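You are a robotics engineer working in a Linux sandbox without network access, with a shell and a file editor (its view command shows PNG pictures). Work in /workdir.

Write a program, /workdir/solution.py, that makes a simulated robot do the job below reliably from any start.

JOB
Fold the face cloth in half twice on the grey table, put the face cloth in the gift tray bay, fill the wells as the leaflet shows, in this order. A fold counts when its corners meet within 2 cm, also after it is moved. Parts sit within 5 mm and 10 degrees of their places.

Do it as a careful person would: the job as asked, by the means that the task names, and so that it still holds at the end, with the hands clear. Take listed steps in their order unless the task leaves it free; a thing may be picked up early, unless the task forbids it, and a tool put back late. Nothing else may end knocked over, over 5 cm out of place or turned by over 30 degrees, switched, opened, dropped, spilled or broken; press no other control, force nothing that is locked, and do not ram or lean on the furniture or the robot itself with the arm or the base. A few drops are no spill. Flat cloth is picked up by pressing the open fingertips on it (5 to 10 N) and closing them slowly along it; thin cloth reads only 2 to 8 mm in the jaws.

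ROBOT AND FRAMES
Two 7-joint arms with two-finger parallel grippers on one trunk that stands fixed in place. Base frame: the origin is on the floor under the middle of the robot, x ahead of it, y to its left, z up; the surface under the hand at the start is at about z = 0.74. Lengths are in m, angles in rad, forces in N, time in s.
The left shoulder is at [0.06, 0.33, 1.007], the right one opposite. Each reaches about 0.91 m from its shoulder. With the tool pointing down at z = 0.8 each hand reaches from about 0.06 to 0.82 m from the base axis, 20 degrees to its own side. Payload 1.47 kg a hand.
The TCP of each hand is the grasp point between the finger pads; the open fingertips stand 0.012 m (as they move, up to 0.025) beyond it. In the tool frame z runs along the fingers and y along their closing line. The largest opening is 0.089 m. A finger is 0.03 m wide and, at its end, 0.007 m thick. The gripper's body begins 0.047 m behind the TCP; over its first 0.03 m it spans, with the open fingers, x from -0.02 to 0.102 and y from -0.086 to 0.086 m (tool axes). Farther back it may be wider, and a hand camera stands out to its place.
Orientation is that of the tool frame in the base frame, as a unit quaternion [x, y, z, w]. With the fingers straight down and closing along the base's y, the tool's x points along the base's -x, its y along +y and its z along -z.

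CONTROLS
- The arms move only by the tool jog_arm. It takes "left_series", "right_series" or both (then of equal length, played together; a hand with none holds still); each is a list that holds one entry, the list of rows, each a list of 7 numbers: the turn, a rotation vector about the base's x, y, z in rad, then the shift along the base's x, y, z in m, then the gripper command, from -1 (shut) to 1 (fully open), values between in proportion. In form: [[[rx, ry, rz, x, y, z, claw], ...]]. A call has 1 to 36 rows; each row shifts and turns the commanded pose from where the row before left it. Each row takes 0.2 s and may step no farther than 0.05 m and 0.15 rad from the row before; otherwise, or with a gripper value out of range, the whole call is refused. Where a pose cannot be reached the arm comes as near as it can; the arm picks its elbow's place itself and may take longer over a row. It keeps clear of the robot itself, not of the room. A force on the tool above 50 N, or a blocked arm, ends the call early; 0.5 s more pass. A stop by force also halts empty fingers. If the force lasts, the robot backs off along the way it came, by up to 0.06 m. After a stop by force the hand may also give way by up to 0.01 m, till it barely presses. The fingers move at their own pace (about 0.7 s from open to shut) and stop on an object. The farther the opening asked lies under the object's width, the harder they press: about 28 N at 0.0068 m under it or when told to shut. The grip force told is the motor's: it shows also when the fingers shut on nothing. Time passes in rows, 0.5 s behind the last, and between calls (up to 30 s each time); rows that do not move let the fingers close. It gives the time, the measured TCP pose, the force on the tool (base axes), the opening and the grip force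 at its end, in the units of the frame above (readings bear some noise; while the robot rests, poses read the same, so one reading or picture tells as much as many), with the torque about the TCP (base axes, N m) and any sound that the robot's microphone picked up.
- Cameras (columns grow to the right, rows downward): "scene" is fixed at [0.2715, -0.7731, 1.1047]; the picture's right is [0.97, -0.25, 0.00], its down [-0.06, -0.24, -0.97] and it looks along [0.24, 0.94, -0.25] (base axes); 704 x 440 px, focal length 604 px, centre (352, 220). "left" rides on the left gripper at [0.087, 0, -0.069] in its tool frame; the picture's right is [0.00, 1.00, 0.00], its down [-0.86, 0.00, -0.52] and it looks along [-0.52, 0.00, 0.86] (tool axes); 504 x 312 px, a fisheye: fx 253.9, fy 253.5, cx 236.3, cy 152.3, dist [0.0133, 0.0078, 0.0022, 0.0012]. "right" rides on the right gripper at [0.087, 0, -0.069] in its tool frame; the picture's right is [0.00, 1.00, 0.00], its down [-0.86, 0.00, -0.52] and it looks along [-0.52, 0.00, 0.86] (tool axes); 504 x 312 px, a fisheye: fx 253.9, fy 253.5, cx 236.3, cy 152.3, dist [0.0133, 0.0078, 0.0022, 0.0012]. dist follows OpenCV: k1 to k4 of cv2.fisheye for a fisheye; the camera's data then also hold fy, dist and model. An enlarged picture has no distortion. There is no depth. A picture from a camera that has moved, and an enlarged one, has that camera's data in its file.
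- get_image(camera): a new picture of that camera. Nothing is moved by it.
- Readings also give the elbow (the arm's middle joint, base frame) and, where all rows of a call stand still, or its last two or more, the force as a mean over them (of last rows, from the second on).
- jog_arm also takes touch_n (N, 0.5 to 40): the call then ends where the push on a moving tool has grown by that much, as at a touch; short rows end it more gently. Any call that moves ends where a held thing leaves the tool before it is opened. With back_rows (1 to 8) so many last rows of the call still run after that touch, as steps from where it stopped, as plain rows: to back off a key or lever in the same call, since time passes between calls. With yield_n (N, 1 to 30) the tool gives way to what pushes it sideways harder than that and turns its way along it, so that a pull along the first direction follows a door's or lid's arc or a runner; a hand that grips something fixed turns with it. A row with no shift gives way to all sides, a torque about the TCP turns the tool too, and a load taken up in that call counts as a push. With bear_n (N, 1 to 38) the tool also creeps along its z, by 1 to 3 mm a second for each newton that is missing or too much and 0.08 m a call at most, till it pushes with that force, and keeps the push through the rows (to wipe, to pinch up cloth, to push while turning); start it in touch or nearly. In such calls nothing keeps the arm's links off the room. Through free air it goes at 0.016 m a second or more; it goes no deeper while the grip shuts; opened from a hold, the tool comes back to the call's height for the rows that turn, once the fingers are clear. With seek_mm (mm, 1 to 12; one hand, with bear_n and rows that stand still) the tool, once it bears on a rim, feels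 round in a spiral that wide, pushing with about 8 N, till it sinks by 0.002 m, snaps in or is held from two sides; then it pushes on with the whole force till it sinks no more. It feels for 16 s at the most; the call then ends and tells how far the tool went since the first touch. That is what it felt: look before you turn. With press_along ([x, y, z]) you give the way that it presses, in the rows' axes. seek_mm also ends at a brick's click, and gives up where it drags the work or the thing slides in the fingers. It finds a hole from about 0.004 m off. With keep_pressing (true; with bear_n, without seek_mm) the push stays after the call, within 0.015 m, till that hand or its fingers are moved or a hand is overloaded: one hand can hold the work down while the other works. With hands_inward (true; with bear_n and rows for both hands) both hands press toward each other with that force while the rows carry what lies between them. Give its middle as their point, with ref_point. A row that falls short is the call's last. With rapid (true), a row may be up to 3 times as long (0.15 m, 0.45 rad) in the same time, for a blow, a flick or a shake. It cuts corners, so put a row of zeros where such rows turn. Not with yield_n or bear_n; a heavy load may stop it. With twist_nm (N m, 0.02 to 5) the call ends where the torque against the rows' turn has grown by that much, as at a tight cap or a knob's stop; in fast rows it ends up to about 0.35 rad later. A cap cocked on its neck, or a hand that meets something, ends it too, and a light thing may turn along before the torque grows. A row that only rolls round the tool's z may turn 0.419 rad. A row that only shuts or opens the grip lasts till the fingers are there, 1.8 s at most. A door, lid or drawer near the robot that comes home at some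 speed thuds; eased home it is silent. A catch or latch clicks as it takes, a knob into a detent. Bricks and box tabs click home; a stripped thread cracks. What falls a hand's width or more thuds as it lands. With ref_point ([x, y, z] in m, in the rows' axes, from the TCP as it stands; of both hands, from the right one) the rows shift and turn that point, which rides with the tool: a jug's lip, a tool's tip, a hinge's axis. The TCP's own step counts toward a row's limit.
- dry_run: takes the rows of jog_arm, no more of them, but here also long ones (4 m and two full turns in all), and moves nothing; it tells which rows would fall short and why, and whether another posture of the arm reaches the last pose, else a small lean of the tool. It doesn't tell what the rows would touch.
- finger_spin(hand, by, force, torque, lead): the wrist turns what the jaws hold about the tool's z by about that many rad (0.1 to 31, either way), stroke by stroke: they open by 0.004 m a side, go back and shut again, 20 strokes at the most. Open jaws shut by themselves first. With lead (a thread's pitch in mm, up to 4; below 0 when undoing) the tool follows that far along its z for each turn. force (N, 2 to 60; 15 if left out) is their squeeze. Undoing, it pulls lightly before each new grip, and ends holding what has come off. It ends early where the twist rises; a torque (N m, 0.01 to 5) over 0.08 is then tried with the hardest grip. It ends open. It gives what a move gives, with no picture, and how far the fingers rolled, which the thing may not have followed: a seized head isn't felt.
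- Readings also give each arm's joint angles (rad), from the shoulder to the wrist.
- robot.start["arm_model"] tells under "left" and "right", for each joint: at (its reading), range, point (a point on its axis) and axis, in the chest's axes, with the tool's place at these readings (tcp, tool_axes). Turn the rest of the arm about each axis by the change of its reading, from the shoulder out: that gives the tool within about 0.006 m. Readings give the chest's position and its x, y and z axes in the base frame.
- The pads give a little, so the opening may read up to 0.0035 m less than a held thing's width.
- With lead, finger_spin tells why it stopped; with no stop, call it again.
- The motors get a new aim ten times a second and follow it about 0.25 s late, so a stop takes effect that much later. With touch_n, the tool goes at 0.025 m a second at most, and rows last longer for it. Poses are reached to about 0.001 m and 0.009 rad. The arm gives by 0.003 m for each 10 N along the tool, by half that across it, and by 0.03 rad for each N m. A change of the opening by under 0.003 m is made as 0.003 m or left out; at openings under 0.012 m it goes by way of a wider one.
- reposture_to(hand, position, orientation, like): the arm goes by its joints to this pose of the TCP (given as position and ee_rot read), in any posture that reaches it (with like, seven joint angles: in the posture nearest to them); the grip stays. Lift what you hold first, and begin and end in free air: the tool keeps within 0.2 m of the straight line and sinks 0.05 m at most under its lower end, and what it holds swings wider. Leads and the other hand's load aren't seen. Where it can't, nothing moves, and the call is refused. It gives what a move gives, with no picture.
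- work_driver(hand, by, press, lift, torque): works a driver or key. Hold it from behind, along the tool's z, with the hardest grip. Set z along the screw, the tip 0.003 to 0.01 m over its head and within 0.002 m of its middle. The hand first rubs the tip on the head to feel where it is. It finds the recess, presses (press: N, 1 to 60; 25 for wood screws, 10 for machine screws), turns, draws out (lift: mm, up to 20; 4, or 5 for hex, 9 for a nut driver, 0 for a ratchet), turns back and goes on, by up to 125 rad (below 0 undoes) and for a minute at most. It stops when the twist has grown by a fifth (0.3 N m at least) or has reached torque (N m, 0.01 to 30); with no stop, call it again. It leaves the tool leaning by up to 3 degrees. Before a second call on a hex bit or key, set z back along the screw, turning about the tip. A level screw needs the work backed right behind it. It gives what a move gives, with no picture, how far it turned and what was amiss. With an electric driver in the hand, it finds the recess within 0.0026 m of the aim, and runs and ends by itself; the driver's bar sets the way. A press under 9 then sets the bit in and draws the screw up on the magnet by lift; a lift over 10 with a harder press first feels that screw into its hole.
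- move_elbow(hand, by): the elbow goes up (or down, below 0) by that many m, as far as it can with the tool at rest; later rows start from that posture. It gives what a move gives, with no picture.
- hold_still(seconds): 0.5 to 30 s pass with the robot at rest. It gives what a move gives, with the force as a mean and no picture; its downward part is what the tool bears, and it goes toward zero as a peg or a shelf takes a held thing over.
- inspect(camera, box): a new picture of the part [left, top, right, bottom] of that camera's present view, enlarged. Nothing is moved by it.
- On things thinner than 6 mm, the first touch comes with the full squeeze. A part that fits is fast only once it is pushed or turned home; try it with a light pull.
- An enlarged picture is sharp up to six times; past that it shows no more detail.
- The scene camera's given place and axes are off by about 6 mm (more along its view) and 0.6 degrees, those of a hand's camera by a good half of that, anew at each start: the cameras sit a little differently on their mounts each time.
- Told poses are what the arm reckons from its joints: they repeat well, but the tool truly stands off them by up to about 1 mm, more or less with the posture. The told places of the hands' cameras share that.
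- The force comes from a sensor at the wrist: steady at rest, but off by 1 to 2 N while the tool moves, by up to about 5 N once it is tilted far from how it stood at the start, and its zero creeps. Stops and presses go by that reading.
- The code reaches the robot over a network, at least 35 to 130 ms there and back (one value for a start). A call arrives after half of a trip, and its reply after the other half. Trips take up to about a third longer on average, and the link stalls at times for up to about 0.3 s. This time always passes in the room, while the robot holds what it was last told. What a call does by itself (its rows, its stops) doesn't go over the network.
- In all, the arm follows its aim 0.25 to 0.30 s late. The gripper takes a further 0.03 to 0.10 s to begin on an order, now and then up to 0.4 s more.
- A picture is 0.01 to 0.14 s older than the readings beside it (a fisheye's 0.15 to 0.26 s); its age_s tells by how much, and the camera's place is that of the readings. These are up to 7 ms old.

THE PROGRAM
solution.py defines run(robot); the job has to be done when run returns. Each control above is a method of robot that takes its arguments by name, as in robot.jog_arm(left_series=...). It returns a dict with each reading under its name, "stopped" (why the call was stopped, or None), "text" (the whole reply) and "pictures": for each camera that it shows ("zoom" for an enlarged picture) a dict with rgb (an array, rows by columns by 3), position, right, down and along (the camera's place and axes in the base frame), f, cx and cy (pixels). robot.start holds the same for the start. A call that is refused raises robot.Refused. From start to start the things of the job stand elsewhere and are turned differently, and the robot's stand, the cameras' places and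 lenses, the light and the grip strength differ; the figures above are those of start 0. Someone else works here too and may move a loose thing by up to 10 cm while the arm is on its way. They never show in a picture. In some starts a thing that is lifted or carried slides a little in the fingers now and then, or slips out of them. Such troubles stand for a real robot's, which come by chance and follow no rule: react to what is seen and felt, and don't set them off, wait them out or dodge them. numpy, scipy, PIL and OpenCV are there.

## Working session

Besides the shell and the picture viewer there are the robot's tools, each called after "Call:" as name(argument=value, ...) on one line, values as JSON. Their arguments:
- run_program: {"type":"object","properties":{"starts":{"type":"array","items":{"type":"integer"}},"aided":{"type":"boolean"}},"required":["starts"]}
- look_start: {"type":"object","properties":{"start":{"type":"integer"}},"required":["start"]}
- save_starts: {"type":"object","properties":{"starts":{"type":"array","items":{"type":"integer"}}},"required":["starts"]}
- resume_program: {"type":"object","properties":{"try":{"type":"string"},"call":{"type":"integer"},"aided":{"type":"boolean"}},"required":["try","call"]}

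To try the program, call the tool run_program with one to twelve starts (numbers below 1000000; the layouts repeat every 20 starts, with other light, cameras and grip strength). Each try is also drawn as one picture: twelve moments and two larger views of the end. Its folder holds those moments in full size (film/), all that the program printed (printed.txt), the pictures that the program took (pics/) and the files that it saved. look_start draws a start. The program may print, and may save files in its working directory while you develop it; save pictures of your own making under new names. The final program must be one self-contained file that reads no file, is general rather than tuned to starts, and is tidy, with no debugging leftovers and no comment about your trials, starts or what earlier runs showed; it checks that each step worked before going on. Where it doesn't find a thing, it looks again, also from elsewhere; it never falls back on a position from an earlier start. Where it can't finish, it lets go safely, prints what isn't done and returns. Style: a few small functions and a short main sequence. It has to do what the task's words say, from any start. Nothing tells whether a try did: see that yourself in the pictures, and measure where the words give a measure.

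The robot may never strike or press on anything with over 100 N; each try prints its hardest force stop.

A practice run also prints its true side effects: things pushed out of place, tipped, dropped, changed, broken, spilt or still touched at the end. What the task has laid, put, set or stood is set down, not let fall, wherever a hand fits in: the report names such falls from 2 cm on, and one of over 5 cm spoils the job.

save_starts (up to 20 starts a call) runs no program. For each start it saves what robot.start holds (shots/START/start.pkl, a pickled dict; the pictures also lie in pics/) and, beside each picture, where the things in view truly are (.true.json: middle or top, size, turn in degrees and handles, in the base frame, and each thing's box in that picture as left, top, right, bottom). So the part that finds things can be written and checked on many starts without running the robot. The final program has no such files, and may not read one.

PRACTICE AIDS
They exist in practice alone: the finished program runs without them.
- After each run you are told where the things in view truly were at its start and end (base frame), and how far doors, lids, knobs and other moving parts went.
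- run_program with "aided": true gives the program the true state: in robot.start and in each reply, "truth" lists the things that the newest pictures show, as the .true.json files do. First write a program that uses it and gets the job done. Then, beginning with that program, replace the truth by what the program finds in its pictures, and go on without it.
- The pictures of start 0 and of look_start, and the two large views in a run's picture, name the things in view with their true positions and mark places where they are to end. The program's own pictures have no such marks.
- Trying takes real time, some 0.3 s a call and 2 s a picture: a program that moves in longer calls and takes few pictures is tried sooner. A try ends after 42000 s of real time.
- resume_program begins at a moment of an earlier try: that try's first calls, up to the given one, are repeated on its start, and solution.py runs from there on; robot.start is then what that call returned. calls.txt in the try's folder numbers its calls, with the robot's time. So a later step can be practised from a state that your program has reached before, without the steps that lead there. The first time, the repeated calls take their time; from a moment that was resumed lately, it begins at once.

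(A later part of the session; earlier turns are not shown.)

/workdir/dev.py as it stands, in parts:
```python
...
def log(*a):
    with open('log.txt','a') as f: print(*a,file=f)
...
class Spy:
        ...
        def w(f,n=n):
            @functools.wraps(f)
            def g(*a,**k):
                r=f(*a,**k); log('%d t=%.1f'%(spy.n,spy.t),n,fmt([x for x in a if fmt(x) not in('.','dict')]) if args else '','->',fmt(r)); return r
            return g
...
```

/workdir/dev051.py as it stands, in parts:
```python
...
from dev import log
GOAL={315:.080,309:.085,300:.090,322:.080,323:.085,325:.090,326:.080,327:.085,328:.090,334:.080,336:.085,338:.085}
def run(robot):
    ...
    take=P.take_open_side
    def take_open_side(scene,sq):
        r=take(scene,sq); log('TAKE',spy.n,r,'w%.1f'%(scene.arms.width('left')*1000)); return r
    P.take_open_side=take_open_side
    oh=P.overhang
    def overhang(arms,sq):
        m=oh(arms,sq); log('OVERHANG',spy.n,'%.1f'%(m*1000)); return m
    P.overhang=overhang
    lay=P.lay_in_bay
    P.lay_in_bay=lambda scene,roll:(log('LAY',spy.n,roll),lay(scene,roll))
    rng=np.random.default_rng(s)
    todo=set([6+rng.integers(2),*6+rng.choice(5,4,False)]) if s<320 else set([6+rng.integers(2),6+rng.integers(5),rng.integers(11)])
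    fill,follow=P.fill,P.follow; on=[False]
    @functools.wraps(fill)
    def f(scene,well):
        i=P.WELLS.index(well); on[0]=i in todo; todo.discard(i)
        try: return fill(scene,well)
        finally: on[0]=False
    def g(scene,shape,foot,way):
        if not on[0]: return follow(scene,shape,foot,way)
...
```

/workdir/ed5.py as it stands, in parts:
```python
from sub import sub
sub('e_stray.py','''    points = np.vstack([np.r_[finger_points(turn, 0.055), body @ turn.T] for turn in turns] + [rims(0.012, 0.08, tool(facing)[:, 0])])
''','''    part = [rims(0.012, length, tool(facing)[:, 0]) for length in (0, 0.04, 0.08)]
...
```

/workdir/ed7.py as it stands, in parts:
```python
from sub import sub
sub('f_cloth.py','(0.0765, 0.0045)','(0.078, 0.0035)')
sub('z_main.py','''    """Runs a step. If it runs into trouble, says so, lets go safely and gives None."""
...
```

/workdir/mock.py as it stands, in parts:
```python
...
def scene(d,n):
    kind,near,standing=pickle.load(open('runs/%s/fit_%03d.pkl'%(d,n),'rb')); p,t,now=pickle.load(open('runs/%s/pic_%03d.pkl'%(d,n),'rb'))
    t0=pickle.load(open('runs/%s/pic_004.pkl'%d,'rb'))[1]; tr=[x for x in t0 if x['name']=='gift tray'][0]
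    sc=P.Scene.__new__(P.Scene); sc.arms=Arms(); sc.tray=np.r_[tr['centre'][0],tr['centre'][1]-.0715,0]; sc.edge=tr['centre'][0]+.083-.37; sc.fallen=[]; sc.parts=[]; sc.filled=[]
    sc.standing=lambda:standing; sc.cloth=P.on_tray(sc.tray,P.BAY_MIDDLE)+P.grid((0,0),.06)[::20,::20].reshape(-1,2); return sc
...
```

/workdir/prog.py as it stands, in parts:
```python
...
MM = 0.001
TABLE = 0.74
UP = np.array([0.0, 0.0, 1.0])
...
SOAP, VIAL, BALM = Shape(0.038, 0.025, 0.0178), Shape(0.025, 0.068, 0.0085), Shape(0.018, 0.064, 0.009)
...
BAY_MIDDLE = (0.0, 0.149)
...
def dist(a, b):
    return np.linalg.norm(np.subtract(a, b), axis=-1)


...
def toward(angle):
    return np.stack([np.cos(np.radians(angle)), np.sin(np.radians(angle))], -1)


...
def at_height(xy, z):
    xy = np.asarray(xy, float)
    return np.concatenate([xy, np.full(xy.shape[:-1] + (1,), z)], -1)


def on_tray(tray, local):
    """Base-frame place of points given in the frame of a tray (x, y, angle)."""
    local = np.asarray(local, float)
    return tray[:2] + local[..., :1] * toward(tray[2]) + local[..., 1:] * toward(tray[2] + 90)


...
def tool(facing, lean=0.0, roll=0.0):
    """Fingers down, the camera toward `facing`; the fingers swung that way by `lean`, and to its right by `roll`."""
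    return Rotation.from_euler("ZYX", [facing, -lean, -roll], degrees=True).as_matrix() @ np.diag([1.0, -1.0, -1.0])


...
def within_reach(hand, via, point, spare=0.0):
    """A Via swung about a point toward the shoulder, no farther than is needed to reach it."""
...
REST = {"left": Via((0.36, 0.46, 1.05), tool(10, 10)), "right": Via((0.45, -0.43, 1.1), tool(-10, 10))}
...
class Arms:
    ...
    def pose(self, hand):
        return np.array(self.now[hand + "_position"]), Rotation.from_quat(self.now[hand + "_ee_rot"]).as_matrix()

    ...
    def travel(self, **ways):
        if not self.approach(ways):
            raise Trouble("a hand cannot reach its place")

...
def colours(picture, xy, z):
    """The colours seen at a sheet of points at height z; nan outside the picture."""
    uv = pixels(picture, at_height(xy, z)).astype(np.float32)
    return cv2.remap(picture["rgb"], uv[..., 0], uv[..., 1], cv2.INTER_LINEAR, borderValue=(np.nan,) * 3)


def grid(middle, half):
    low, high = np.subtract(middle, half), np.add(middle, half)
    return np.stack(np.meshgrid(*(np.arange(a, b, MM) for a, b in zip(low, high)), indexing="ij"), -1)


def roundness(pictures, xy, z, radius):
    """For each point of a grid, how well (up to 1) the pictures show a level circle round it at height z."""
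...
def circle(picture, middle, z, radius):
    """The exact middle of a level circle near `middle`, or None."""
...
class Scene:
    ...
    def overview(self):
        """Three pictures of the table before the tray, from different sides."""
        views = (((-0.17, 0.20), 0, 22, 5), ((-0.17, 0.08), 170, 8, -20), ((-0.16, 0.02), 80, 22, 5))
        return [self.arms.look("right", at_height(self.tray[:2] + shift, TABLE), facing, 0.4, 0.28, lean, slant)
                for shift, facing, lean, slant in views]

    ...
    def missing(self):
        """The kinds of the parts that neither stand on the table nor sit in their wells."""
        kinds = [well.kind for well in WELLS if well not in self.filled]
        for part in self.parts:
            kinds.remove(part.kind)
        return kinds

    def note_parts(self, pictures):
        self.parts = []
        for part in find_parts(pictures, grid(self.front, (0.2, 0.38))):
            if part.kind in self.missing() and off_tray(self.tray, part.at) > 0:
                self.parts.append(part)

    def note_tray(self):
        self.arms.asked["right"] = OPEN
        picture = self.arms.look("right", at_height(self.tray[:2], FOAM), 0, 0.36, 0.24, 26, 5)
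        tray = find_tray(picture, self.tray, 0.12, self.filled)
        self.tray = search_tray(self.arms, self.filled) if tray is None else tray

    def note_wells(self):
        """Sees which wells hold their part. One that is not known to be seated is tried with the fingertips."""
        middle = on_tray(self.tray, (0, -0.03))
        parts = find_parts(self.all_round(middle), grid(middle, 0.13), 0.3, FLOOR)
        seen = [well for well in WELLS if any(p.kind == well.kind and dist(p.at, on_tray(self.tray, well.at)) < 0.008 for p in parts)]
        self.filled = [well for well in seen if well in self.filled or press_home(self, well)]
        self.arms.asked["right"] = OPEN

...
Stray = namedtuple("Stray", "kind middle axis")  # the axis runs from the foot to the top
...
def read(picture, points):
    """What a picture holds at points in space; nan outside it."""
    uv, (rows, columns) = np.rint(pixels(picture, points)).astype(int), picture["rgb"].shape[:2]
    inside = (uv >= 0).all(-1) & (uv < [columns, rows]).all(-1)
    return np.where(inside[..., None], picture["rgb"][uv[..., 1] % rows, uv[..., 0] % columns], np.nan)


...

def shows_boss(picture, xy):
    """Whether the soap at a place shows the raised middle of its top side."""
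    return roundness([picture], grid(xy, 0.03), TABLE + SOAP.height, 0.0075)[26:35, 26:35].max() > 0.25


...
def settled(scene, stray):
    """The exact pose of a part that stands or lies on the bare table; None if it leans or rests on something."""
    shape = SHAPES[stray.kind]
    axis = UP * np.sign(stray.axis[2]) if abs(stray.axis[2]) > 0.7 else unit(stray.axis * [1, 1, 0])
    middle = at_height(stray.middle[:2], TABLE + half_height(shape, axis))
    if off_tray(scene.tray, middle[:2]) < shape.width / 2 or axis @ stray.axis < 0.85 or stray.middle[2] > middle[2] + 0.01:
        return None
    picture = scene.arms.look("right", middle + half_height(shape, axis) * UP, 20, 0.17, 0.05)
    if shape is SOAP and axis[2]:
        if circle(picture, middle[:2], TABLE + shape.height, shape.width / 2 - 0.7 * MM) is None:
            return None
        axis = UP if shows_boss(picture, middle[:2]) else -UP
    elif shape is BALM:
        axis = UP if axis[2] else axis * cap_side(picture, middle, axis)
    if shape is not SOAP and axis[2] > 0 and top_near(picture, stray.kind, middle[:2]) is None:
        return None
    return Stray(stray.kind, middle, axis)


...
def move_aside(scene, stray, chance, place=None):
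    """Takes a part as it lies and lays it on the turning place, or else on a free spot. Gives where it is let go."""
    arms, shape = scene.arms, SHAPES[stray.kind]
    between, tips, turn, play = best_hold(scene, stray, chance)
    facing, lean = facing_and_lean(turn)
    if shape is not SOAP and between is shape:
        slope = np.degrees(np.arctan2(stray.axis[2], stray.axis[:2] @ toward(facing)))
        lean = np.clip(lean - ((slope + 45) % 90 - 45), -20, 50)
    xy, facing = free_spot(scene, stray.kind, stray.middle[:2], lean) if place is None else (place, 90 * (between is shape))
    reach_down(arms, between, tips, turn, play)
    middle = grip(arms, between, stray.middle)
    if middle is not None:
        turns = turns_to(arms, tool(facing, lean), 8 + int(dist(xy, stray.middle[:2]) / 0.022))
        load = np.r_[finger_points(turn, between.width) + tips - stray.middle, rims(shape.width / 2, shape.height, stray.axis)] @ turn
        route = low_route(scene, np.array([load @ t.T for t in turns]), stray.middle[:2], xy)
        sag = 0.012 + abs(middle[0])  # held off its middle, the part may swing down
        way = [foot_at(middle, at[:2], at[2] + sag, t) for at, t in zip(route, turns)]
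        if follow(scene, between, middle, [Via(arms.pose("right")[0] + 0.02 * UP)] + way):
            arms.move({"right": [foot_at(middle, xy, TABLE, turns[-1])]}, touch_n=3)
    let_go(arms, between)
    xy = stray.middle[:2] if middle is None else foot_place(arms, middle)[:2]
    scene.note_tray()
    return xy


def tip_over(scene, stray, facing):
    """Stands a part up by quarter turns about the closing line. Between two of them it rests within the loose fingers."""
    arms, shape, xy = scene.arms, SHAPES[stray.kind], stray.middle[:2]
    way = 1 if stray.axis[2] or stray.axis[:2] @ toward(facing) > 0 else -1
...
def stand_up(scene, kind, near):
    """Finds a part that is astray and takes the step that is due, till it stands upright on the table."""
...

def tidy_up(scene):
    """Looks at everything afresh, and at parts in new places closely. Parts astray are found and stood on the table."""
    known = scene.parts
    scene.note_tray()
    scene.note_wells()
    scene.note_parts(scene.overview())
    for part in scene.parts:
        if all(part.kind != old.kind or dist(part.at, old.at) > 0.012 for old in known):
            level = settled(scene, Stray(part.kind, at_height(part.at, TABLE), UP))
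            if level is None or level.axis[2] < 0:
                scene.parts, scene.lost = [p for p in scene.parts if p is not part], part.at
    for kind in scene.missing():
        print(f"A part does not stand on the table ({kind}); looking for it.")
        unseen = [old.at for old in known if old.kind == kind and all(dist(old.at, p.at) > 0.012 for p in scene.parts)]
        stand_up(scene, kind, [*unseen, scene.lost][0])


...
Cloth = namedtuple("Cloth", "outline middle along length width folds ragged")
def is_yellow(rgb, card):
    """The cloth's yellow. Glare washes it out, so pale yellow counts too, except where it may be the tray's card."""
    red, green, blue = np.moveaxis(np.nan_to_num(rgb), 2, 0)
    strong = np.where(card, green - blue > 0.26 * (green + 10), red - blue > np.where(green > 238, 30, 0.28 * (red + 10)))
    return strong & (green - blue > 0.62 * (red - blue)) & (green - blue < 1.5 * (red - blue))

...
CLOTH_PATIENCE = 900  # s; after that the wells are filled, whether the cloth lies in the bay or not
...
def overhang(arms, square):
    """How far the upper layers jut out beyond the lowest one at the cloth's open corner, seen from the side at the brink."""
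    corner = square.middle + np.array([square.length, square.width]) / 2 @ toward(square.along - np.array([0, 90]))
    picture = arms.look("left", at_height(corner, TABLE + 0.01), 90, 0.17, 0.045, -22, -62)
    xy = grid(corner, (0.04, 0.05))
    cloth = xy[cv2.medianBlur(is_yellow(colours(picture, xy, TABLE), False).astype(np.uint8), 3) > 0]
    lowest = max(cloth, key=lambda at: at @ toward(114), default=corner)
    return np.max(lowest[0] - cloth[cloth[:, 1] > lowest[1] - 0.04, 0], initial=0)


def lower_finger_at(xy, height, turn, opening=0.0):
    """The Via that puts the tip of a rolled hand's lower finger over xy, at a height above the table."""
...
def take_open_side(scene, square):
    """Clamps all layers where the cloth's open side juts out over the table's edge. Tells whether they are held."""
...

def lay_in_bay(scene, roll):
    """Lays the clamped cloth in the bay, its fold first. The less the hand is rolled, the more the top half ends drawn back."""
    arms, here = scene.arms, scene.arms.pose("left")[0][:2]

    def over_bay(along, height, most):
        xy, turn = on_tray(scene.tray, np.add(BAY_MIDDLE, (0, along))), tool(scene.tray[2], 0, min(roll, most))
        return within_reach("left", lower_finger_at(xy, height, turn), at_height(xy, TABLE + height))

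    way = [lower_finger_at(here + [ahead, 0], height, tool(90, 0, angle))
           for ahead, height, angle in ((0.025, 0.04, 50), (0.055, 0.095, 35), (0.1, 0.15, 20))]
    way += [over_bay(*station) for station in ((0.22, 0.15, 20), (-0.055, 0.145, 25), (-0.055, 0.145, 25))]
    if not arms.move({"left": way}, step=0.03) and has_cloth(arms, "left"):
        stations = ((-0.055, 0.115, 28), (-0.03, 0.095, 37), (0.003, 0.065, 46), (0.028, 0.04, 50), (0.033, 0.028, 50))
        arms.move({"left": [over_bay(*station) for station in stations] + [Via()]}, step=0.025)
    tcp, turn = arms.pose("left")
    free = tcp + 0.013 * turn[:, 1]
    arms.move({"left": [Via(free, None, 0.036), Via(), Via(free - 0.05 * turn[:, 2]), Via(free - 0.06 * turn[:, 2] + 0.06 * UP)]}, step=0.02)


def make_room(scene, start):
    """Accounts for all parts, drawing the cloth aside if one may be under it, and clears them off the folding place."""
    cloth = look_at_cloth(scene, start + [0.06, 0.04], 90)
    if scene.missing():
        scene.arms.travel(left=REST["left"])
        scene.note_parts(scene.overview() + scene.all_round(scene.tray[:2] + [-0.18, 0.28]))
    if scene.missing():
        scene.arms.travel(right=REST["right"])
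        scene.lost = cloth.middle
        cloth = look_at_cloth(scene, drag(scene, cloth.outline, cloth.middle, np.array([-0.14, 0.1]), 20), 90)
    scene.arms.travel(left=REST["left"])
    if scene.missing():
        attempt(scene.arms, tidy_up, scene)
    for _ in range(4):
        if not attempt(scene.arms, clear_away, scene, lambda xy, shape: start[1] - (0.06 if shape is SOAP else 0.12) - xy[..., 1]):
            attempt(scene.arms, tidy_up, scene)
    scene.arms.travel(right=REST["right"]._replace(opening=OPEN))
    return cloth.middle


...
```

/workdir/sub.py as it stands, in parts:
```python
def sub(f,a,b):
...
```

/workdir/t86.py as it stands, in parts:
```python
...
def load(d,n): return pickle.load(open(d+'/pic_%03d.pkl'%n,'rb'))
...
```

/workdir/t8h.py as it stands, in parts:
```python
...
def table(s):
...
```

View /workdir/v/a.png

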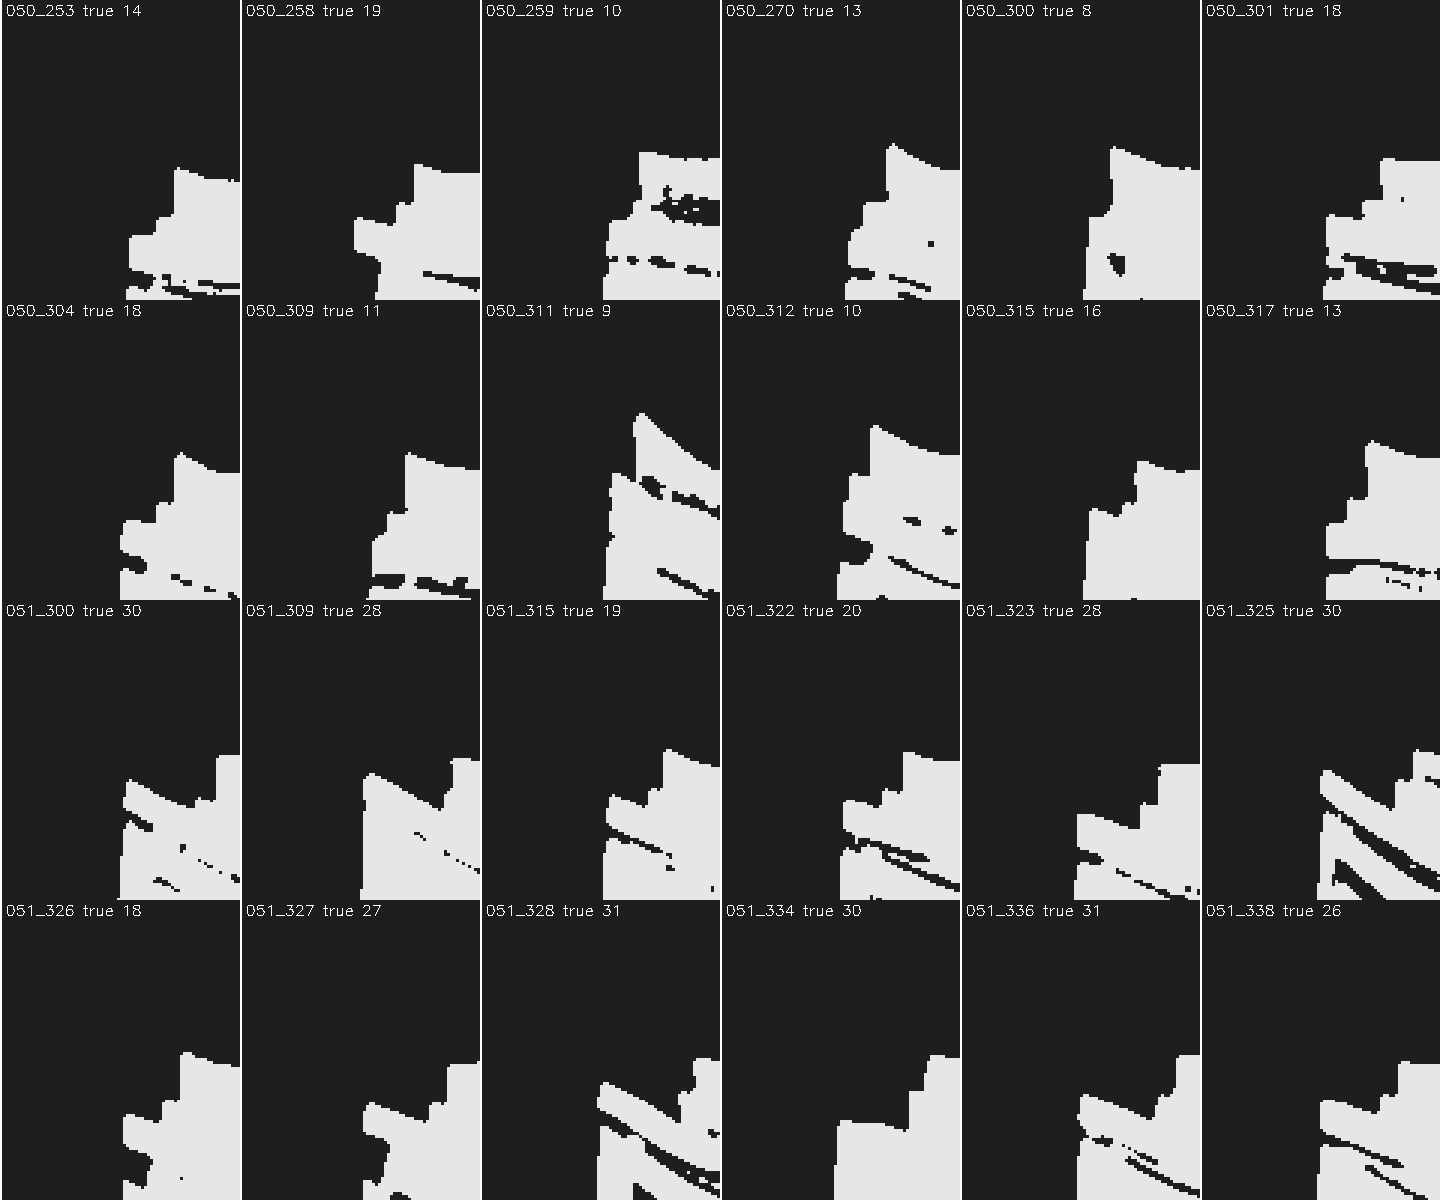

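```bash
cd /workdir; cat > e1.py <<'EOF'
from sub import sub
sub('f_cloth.py','''    """How far the upper layers jut out beyond the lowest one at the cloth's open corner, seen from the side at the brink."""
    corner = square.middle + np.array([square.length, square.width]) / 2 @ toward(square.along - np.array([0, 90]))
    picture = arms.look("left", at_height(corner, TABLE + 0.01), 90, 0.17, 0.045, -22, -62)
    xy = grid(corner, (0.04, 0.05))
    cloth = xy[cv2.medianBlur(is_yellow(colours(picture, xy, TABLE), False).astype(np.uint8), 3) > 0]
    lowest = max(cloth, key=lambda at: at @ toward(114), default=corner)
    return np.max(lowest[0] - cloth[cloth[:, 1] > lowest[1] - 0.04, 0], initial=0)
''','''    """How far the upper layers jut out beyond the lowest one at the brink. Seen from the side, their corners form steps."""
    corner = square.middle + np.array([square.length, square.width]) / 2 @ toward(square.along - np.array([0, 90]))
    picture = arms.look("left", at_height(corner, TABLE + 0.01), 90, 0.17, 0.045, -22, -62)
    yellow = cv2.medianBlur(is_yellow(colours(picture, grid(corner, 0.045), TABLE), False).astype(np.uint8), 3)
    profile = (yellow * np.arange(yellow.shape[1])).max(1)
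    steps = np.flatnonzero(np.diff(np.maximum(profile, profile.max() - 35)) > 3)
    return np.ptp(steps) * MM if len(steps) else 0.0
''')
sub('f_cloth.py','''def lay_in_bay(scene, roll):
    """Lays the clamped cloth in the bay, its fold first. The less the hand is rolled, the more the top half ends drawn back."""
    arms, here = scene.arms, scene.arms.pose("left")[0][:2]

    def over_bay(along, height, most):
        xy, turn = on_tray(scene.tray, np.add(BAY_MIDDLE, (0, along))), tool(scene.tray[2], 0, min(roll, most))
        return within_reach("left", lower_finger_at(xy, height, turn), at_height(xy, TABLE + height))
''','''def lay_down(arms, middle, along, roll):
    """Lays the clamped cloth down, its fold first. The less the hand is rolled, the more the top half ends drawn back."""
    here = arms.pose("left")[0][:2]

    def over(shift, height, most):
        xy, turn = middle + shift * toward(along), tool(along - 90, 0, min(roll, most))
        return within_reach("left", lower_finger_at(xy, height, turn), at_height(xy, TABLE + height))
''')
sub('f_cloth.py','way += [over_bay(*station)','way += [over(*station)')
sub('f_cloth.py','[over_bay(*station) for station in stations]','[over(*station) for station in stations]')
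sub('f_cloth.py','''def make_room(scene, start):''','''def lift_from_brink(scene, square, spare):
    """Carries the cloth into the bay, or to a spare place if one laying would not bring its corners together. Gives where."""
    scene.note_tray()
    scene.arms.travel(right=REST["right"])
    jut = overhang(scene.arms, square)
    if not take_open_side(scene, square):
        return square.middle, square.along
    relay = jut > 0.0245 and scene.arms.now["time"] < CLOTH_PATIENCE - 150
    place = (spare, 90) if relay else (on_tray(scene.tray, BAY_MIDDLE), scene.tray[2] + 90)
    lay_down(scene.arms, *place, 20 if jut > 0.016 else 50)
    return place


def make_room(scene, start):''')
sub('f_cloth.py','''            scene.note_tray()
            arms.travel(right=REST["right"])
            roll = 20 if overhang(arms, cloth) > 0.0175 else 50
            if take_open_side(scene, cloth):
                lay_in_bay(scene, roll)
                near, along = on_tray(scene.tray, BAY_MIDDLE), scene.tray[2] + 90
''','''            near, along = lift_from_brink(scene, cloth, start + [0.02, 0.12])
''')
sub('e_stray.py','''def shows_boss(picture, xy):
    """Whether the soap at a place shows the raised middle of its top side."""
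    return roundness([picture], grid(xy, 0.03), TABLE + SOAP.height, 0.0075)[26:35, 26:35].max() > 0.25
''','''def soap_ring(picture, xy, radius):
    """How well the soap at a place shows a level ring: its rim, or the raised middle of its top side."""
    return roundness([picture], grid(xy, 0.03), TABLE + SOAP.height, radius)[26:35, 26:35].max()
''')
sub('e_stray.py','''        if circle(picture, middle[:2], TABLE + shape.height, shape.width / 2 - 0.7 * MM) is None:
            return None
        axis = UP if shows_boss(picture, middle[:2]) else -UP
''','''        if soap_ring(picture, middle[:2], SOAP.top) < 0.58:
            return None
        axis = UP if soap_ring(picture, middle[:2], 0.0075) > 0.25 else -UP
''')
sub('e_stray.py','''    """Looks at everything afresh, and at parts in new places closely. Parts astray are found and stood on the table."""
    known = scene.parts
    scene.note_tray()
    scene.note_wells()
    scene.note_parts(scene.overview())
    for part in scene.parts:
        if all(part.kind != old.kind or dist(part.at, old.at) > 0.012 for old in known):
            level = settled(scene, Stray(part.kind, at_height(part.at, TABLE), UP))
            if level is None or level.axis[2] < 0:
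                scene.parts, scene.lost = [p for p in scene.parts if p is not part], part.at
    for kind in scene.missing():
        print(f"A part does not stand on the table ({kind}); looking for it.")
        unseen = [old.at for old in known if old.kind == kind and all(dist(old.at, p.at) > 0.012 for p in scene.parts)]
        stand_up(scene, kind, [*unseen, scene.lost][0])
''','''    """Looks at everything afresh, and closely where a part has come or gone. Parts astray are found and stood on the table."""
    known = scene.parts
    scene.note_tray()
    scene.note_wells()
    scene.note_parts(scene.overview())
    seen, scene.parts, astray = scene.parts, [part for part in scene.parts if is_among(part, known)], []
    for part in seen + known:
        if part.kind in scene.missing() and not is_among(part, scene.parts):
            level = settled(scene, Stray(part.kind, at_height(part.at, TABLE), UP))
            (scene.parts if level and level.axis[2] > 0 else astray).append(part)
    for kind in scene.missing():
        print(f"A part does not stand on the table ({kind}); looking for it.")
        stand_up(scene, kind, next((part.at for part in astray if part.kind == kind), scene.lost))
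''')
sub('e_stray.py','''def tidy_up(scene):''','''def is_among(part, others):
    return any(other.kind == part.kind and dist(other.at, part.at) < 0.012 for other in others)


def tidy_up(scene):''')
EOF
python3 e1.py; sh build.sh; cat > t92.py <<'EOF'
import pickle,numpy as np,prog as P
from prog import *
class A:
    def look(s,*a): return s.p
for name,p,c in pickle.load(open('v/oh.pkl','rb')):
    a=A(); a.p=p; sq=Cloth(None,p['point'][:2],180,0,0,2,False)
    print(name,'%.0f true %.1f'%(overhang(a,sq)*1000,c[0,0]-c[:,0].min()),end=' | ')
EOF
python3 t92.py; sed -n 1,116p src/b_arms.py
```

```text
050_253 15 true 14.0 | 050_258 20 true 19.0 | 050_259 11 true 10.0 | 050_270 8 true 13.0 | 050_300 7 true 8.0 | 050_301 18 true 18.0 | 050_304 18 true 18.0 | 050_309 11 true 11.0 | 050_311 8 true 9.0 | 050_312 9 true 10.0 | 050_315 17 true 16.0 | 050_317 13 true 13.0 | 051_300 31 true 30.0 | 051_309 29 true 28.0 | 051_315 19 true 19.0 | 051_322 20 true 20.0 | 051_323 27 true 28.0 | 051_325 31 true 30.0 | 051_326 19 true 18.0 | 051_327 28 true 27.0 | 051_328 32 true 31.0 | 051_334 30 true 30.0 | 051_336 33 true 31.0 | 051_338 26 true 26.0 | # ---------------------------------------------------------------- arms and cameras

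# A point of a hand's way; what is None stays as it is.
Via = namedtuple("Via", "tcp turn opening", defaults=(None, None, None))
REST = {"left": Via((0.36, 0.46, 1.05), tool(10, 10)), "right": Via((0.45, -0.43, 1.1), tool(-10, 10))}
MIDDLE_FACING = {"left": -60, "right": 50}
SWING_HEIGHT, SWING_REACH = TABLE + 0.29, 0.55  # a change of posture swings the hand about: keep it high and near the shoulder


class Arms:
    def __init__(self, robot):
        self.robot, self.now = robot, robot.start
        self.asked = {hand: min(self.width(hand), OPEN) for hand in SHOULDER}
        self.mount = {hand: np.zeros(6) for hand in SHOULDER}
        self.lens = {}
        for hand in SHOULDER:
            picture, (tcp, turn) = robot.start["pictures"][hand], self.pose(hand)
            self.lens[hand] = dict(picture, position=(np.array(picture["position"]) - tcp) @ turn,
                                   axes=turn.T @ camera_axes(picture), cast=colour_cast(picture["rgb"]))

    def pose(self, hand):
        return np.array(self.now[hand + "_position"]), Rotation.from_quat(self.now[hand + "_ee_rot"]).as_matrix()

    def width(self, hand):
        return self.now[hand + "_width"]

    def move(self, ways, step=0.045, swing=0.14, **options):
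        """Takes each hand along its list of Vias, together. Tells whether the call was stopped."""
        state = {hand: Via(*self.pose(hand), self.asked[hand]) for hand in ways}
        rows = {hand: [] for hand in ways}
        for vias in zip(*ways.values()):
            legs = {}
            for hand, via in zip(ways, vias):
                old = state[hand]
                new = state[hand] = Via(*(o if n is None else n for o, n in zip(old, via)))
                legs[hand] = np.r_[Rotation.from_matrix(new.turn @ old.turn.T).as_rotvec(), np.subtract(new.tcp, old.tcp)]
            count = 1 + int(max(max(dist(leg[:3], 0) / swing, dist(leg[3:], 0) / step) for leg in legs.values()))
            for hand, leg in legs.items():
                rows[hand] += [[*leg / count, state[hand].opening / OPEN * 2 - 1]] * count
        for first in range(0, len(rows[hand]), 36):
            series = {hand + "_series": [np.array(rows[hand][first:first + 36]).tolist()] for hand in ways}
            self.now = self.robot.jog_arm(**series, **options)
            if self.now["stopped"]:
                break
        self.asked.update({hand: state[hand].opening for hand in ways})
        return bool(self.now["stopped"])

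    def glide(self, ways):
        """A brisk move through free air. The wrist turns the way that keeps it off its stop."""
        legs = {hand: [self.halfway(hand, via), via, Via()] for hand, via in ways.items()}
        if self.move(legs, step=0.08, swing=0.3, rapid=True):
            raise Trouble("a hand was stopped on its way: " + self.now["stopped"])

    def halfway(self, hand, via):
        tcp, turn = self.pose(hand)
        goal = Via(*(o if n is None else n for o, n in zip((tcp, turn, None), via)))
        facings, leans = np.transpose([facing_and_lean(turn), facing_and_lean(goal.turn)])
        facings = wrap(facings - MIDDLE_FACING[hand]) + MIDDLE_FACING[hand]
        return Via((tcp + goal.tcp) / 2, tool(facings.mean(), leans.mean()), via.opening)

    def arrived(self, hand, via):
        tcp, turn = self.pose(hand)
        return dist(tcp, via.tcp) < 0.015 and (via.turn is None or dist(turn, via.turn).max() < 0.1)

    def wound_up(self, hand):
        """Whether the shoulder is about to run into its stop as the arm reaches out."""
        swivel, lift = self.now[hand + "_joint angles"][:2]
        return lift < 0 and abs(swivel) > 2.6

    def approach(self, ways):
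        """Brings hands to their Vias; an arm that gets stuck goes on in another posture. Tells whether they got there."""
        self.glide(ways)
        for hand, via in ways.items():
            if self.wound_up(hand) or not self.arrived(hand, via):
                self.reposture(hand, via)
                self.glide({hand: via})
        return all(self.arrived(hand, via) for hand, via in ways.items())

    def travel(self, **ways):
        if not self.approach(ways):
            raise Trouble("a hand cannot reach its place")

    def reposture(self, hand, via):
        """Backs off and goes toward a Via, or else to rest, in the posture from which the arm stretches out freely."""
        (tcp, turn), side = self.pose(hand), np.sign(SHOULDER[hand][1])
        back, out = unit(SHOULDER[hand] + UP - tcp), (via.tcp - SHOULDER[hand])[:2]
        self.glide({hand: Via(tcp + back * max(0.08, (SWING_HEIGHT - tcp[2]) / back[2]))})
        xy = SHOULDER[hand][:2] + unit(out) * min(dist(out, 0), SWING_REACH)
        high = Via(at_height(xy, max(via.tcp[2], SWING_HEIGHT)), turn if via.turn is None else via.turn)
        for goal in (within_reach(hand, high, high.tcp, 0.02), REST[hand]):
            with suppress(self.robot.Refused):
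                self.now = self.robot.reposture_to(hand=hand, position=list(goal.tcp), like=[-side, 0.5, side, 2, 0, 1, 0],
                                                   orientation=Rotation.from_matrix(goal.turn).as_quat().tolist())
                return

    def picture(self, hand, point, radius):
        """An undistorted picture of what lies within about `radius` of a point, taken once the arm is at rest."""
        self.now = self.robot.hold_still(seconds=0.5)
        (tcp, turn), lens = self.pose(hand), self.lens[hand]
        ray = ((point - tcp) @ turn - lens["position"]) @ lens["axes"]
        middle = np.array([lens["cx"], lens["cy"]]) + lens["f"] * np.arccos(unit(ray)[2]) * unit(ray[:2])
        half = lens["f"] * np.arctan(radius / dist(ray, 0))
        size = np.array(lens["rgb"].shape[1::-1])
        box = np.r_[np.clip(middle - half, 0, size - 40), np.clip(middle + half, 40, size)]
        picture = self.robot.inspect(camera=hand, box=[int(v) for v in box])["pictures"]["zoom"]
        picture = dict(picture, hand=hand, axes=camera_axes(picture), body=turn @ lens["axes"],
                       rgb=without_cast(picture["rgb"], lens["cast"]))
        return without_fingers(remounted(picture, self.mount[hand]), tcp, turn, self.width(hand))

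    def look(self, hand, point, facing, distance, radius, lean=22, slant=0, aside=0):
        """A picture of a point. The line of sight is `slant` off straight down toward `facing`, and `aside` to its right."""
        turn, camera = tool(facing, lean), point - distance * tool(facing, slant, aside)[:, 2]
        self.approach({hand: within_reach(hand, Via(camera - turn @ self.lens[hand]["position"], turn), point, 0.012)})
        return self.picture(hand, point, radius)
```

```bash
cd /workdir; cat > e2.py <<'EOF'
from sub import sub
sub('f_cloth.py','''    steps = np.flatnonzero(np.diff(np.maximum(profile, profile.max() - 35)) > 3)
    return np.ptp(steps) * MM if len(steps) else 0.0
''','''    rises = np.diff(np.maximum(profile, profile.max() - 35))
    return (np.flatnonzero(rises > 3).max(initial=0) - (rises > 0).argmax()) * MM
''')
sub('f_cloth.py','jut > 0.0245','jut > 0.0235')
EOF
python3 e2.py; sh build.sh; python3 t92.py
python3 - <<'EOF'
s=open('dev051.py').read()
s=s.replace("GOAL={315:.080,309:.085,300:.090,322:.080,323:.085,325:.090,326:.080,327:.085,328:.090,334:.080,336:.085,338:.085}",
"GOAL={341:.084,342:.084,343:.084,344:.084,345:.088,348:.084,350:.084,351:.084,352:.088,353:.084,357:.084,359:.084}\nSECOND={341:20,342:35,343:50,344:20,345:35,348:35,350:20,351:35,352:20,353:50,357:35,359:20}")
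s=s.replace("""    lay=P.lay_in_bay
    P.lay_in_bay=lambda scene,roll:(log('LAY',spy.n,roll),lay(scene,roll))
""","""    lay=P.lay_down; spare=[False]
    def lay_down(arms,middle,along,roll):
        relay=middle[0]<spy.scene.tray[0]-.07
        if spare[0] and not relay: roll=SECOND[s]
        spare[0]=relay; log('LAY',spy.n,roll,'relay' if relay else 'bay'); lay(arms,middle,along,roll)
    P.lay_down=lay_down
""")
s=s.replace("todo=set([6+rng.integers(2),*6+rng.choice(5,4,False)]) if s<320 else set([6+rng.integers(2),6+rng.integers(5),rng.integers(11)])","todo=set([rng.integers(2),rng.integers(6)])")
s=s.replace(">3700",">3300")
open('dev052.py','w').write(s)
EOF
cp dev052.py solution.py; python3 -c "import solution"; python3 - <<'EOF'
import numpy as np, prog as P
from prog import *
# reach of the relay way in all table places
for tx in (.576,.626,.676,.726):
  for ty in (-.208,-.158,-.108,-.058,-.008,.042):
    edge=tx+.083-.37; start=np.array([edge+.145,ty+.355]); mid=start+[.02,.12]; out=[]
    for sh,h,r in ((.22,.15,20),(-.055,.145,20),(.033,.028,20)):
        xy=mid+sh*toward(90); v=lower_finger_at(xy,h,tool(0,0,r)); w=within_reach('left',v,at_height(xy,TABLE+h)); out.append(int(np.abs(v.turn-w.turn).max()*57))
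    print(tx,ty,np.round(mid,3),out,end=' | ')
EOF
grep -n BAY_MIDDLE src/a_head.py
```

```text
050_253 15 true 14.0 | 050_258 20 true 19.0 | 050_259 11 true 10.0 | 050_270 13 true 13.0 | 050_300 8 true 8.0 | 050_301 18 true 18.0 | 050_304 18 true 18.0 | 050_309 11 true 11.0 | 050_311 8 true 9.0 | 050_312 9 true 10.0 | 050_315 17 true 16.0 | 050_317 13 true 13.0 | 051_300 32 true 30.0 | 051_309 29 true 28.0 | 051_315 19 true 19.0 | 051_322 20 true 20.0 | 051_323 27 true 28.0 | 051_325 31 true 30.0 | 051_326 19 true 18.0 | 051_327 28 true 27.0 | 051_328 32 true 31.0 | 051_334 30 true 30.0 | 051_336 33 true 31.0 | 051_338 26 true 26.0 | 0.576 -0.208 [0.454 0.267] [0, 0, 0] | 0.576 -0.158 [0.454 0.317] [0, 0, 0] | 0.576 -0.108 [0.454 0.367] [0, 0, 0] | 0.576 -0.058 [0.454 0.417] [0, 0, 0] | 0.576 -0.008 [0.454 0.467] [0, 0, 0] | 0.576 0.042 [0.454 0.517] [0, 0, 0] | 0.626 -0.208 [0.504 0.267] [0, 0, 0] | 0.626 -0.158 [0.504 0.317] [0, 0, 0] | 0.626 -0.108 [0.504 0.367] [0, 0, 0] | 0.626 -0.058 [0.504 0.417] [0, 0, 0] | 0.626 -0.008 [0.504 0.467] [0, 0, 0] | 0.626 0.042 [0.504 0.517] [0, 0, 0] | 0.676 -0.208 [0.554 0.267] [0, 0, 0] | 0.676 -0.158 [0.554 0.317] [0, 0, 0] | 0.676 -0.108 [0.554 0.367] [0, 0, 0] | 0.676 -0.058 [0.554 0.417] [0, 0, 0] | 0.676 -0.008 [0.554 0.467] [0, 0, 0] | 0.676 0.042 [0.554 0.517] [4, 0, 0] | 0.726 -0.208 [0.604 0.267] [0, 0, 0] | 0.726 -0.158 [0.604 0.317] [0, 0, 0] | 0.726 -0.108 [0.604 0.367] [0, 0, 0] | 0.726 -0.058 [0.604 0.417] [1, 0, 0] | 0.726 -0.008 [0.604 0.467] [6, 0, 0] | 0.726 0.042 [0.604 0.517] [11, 0, 0] | 36:BAY_MIDDLE = (0.0, 0.149)
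```

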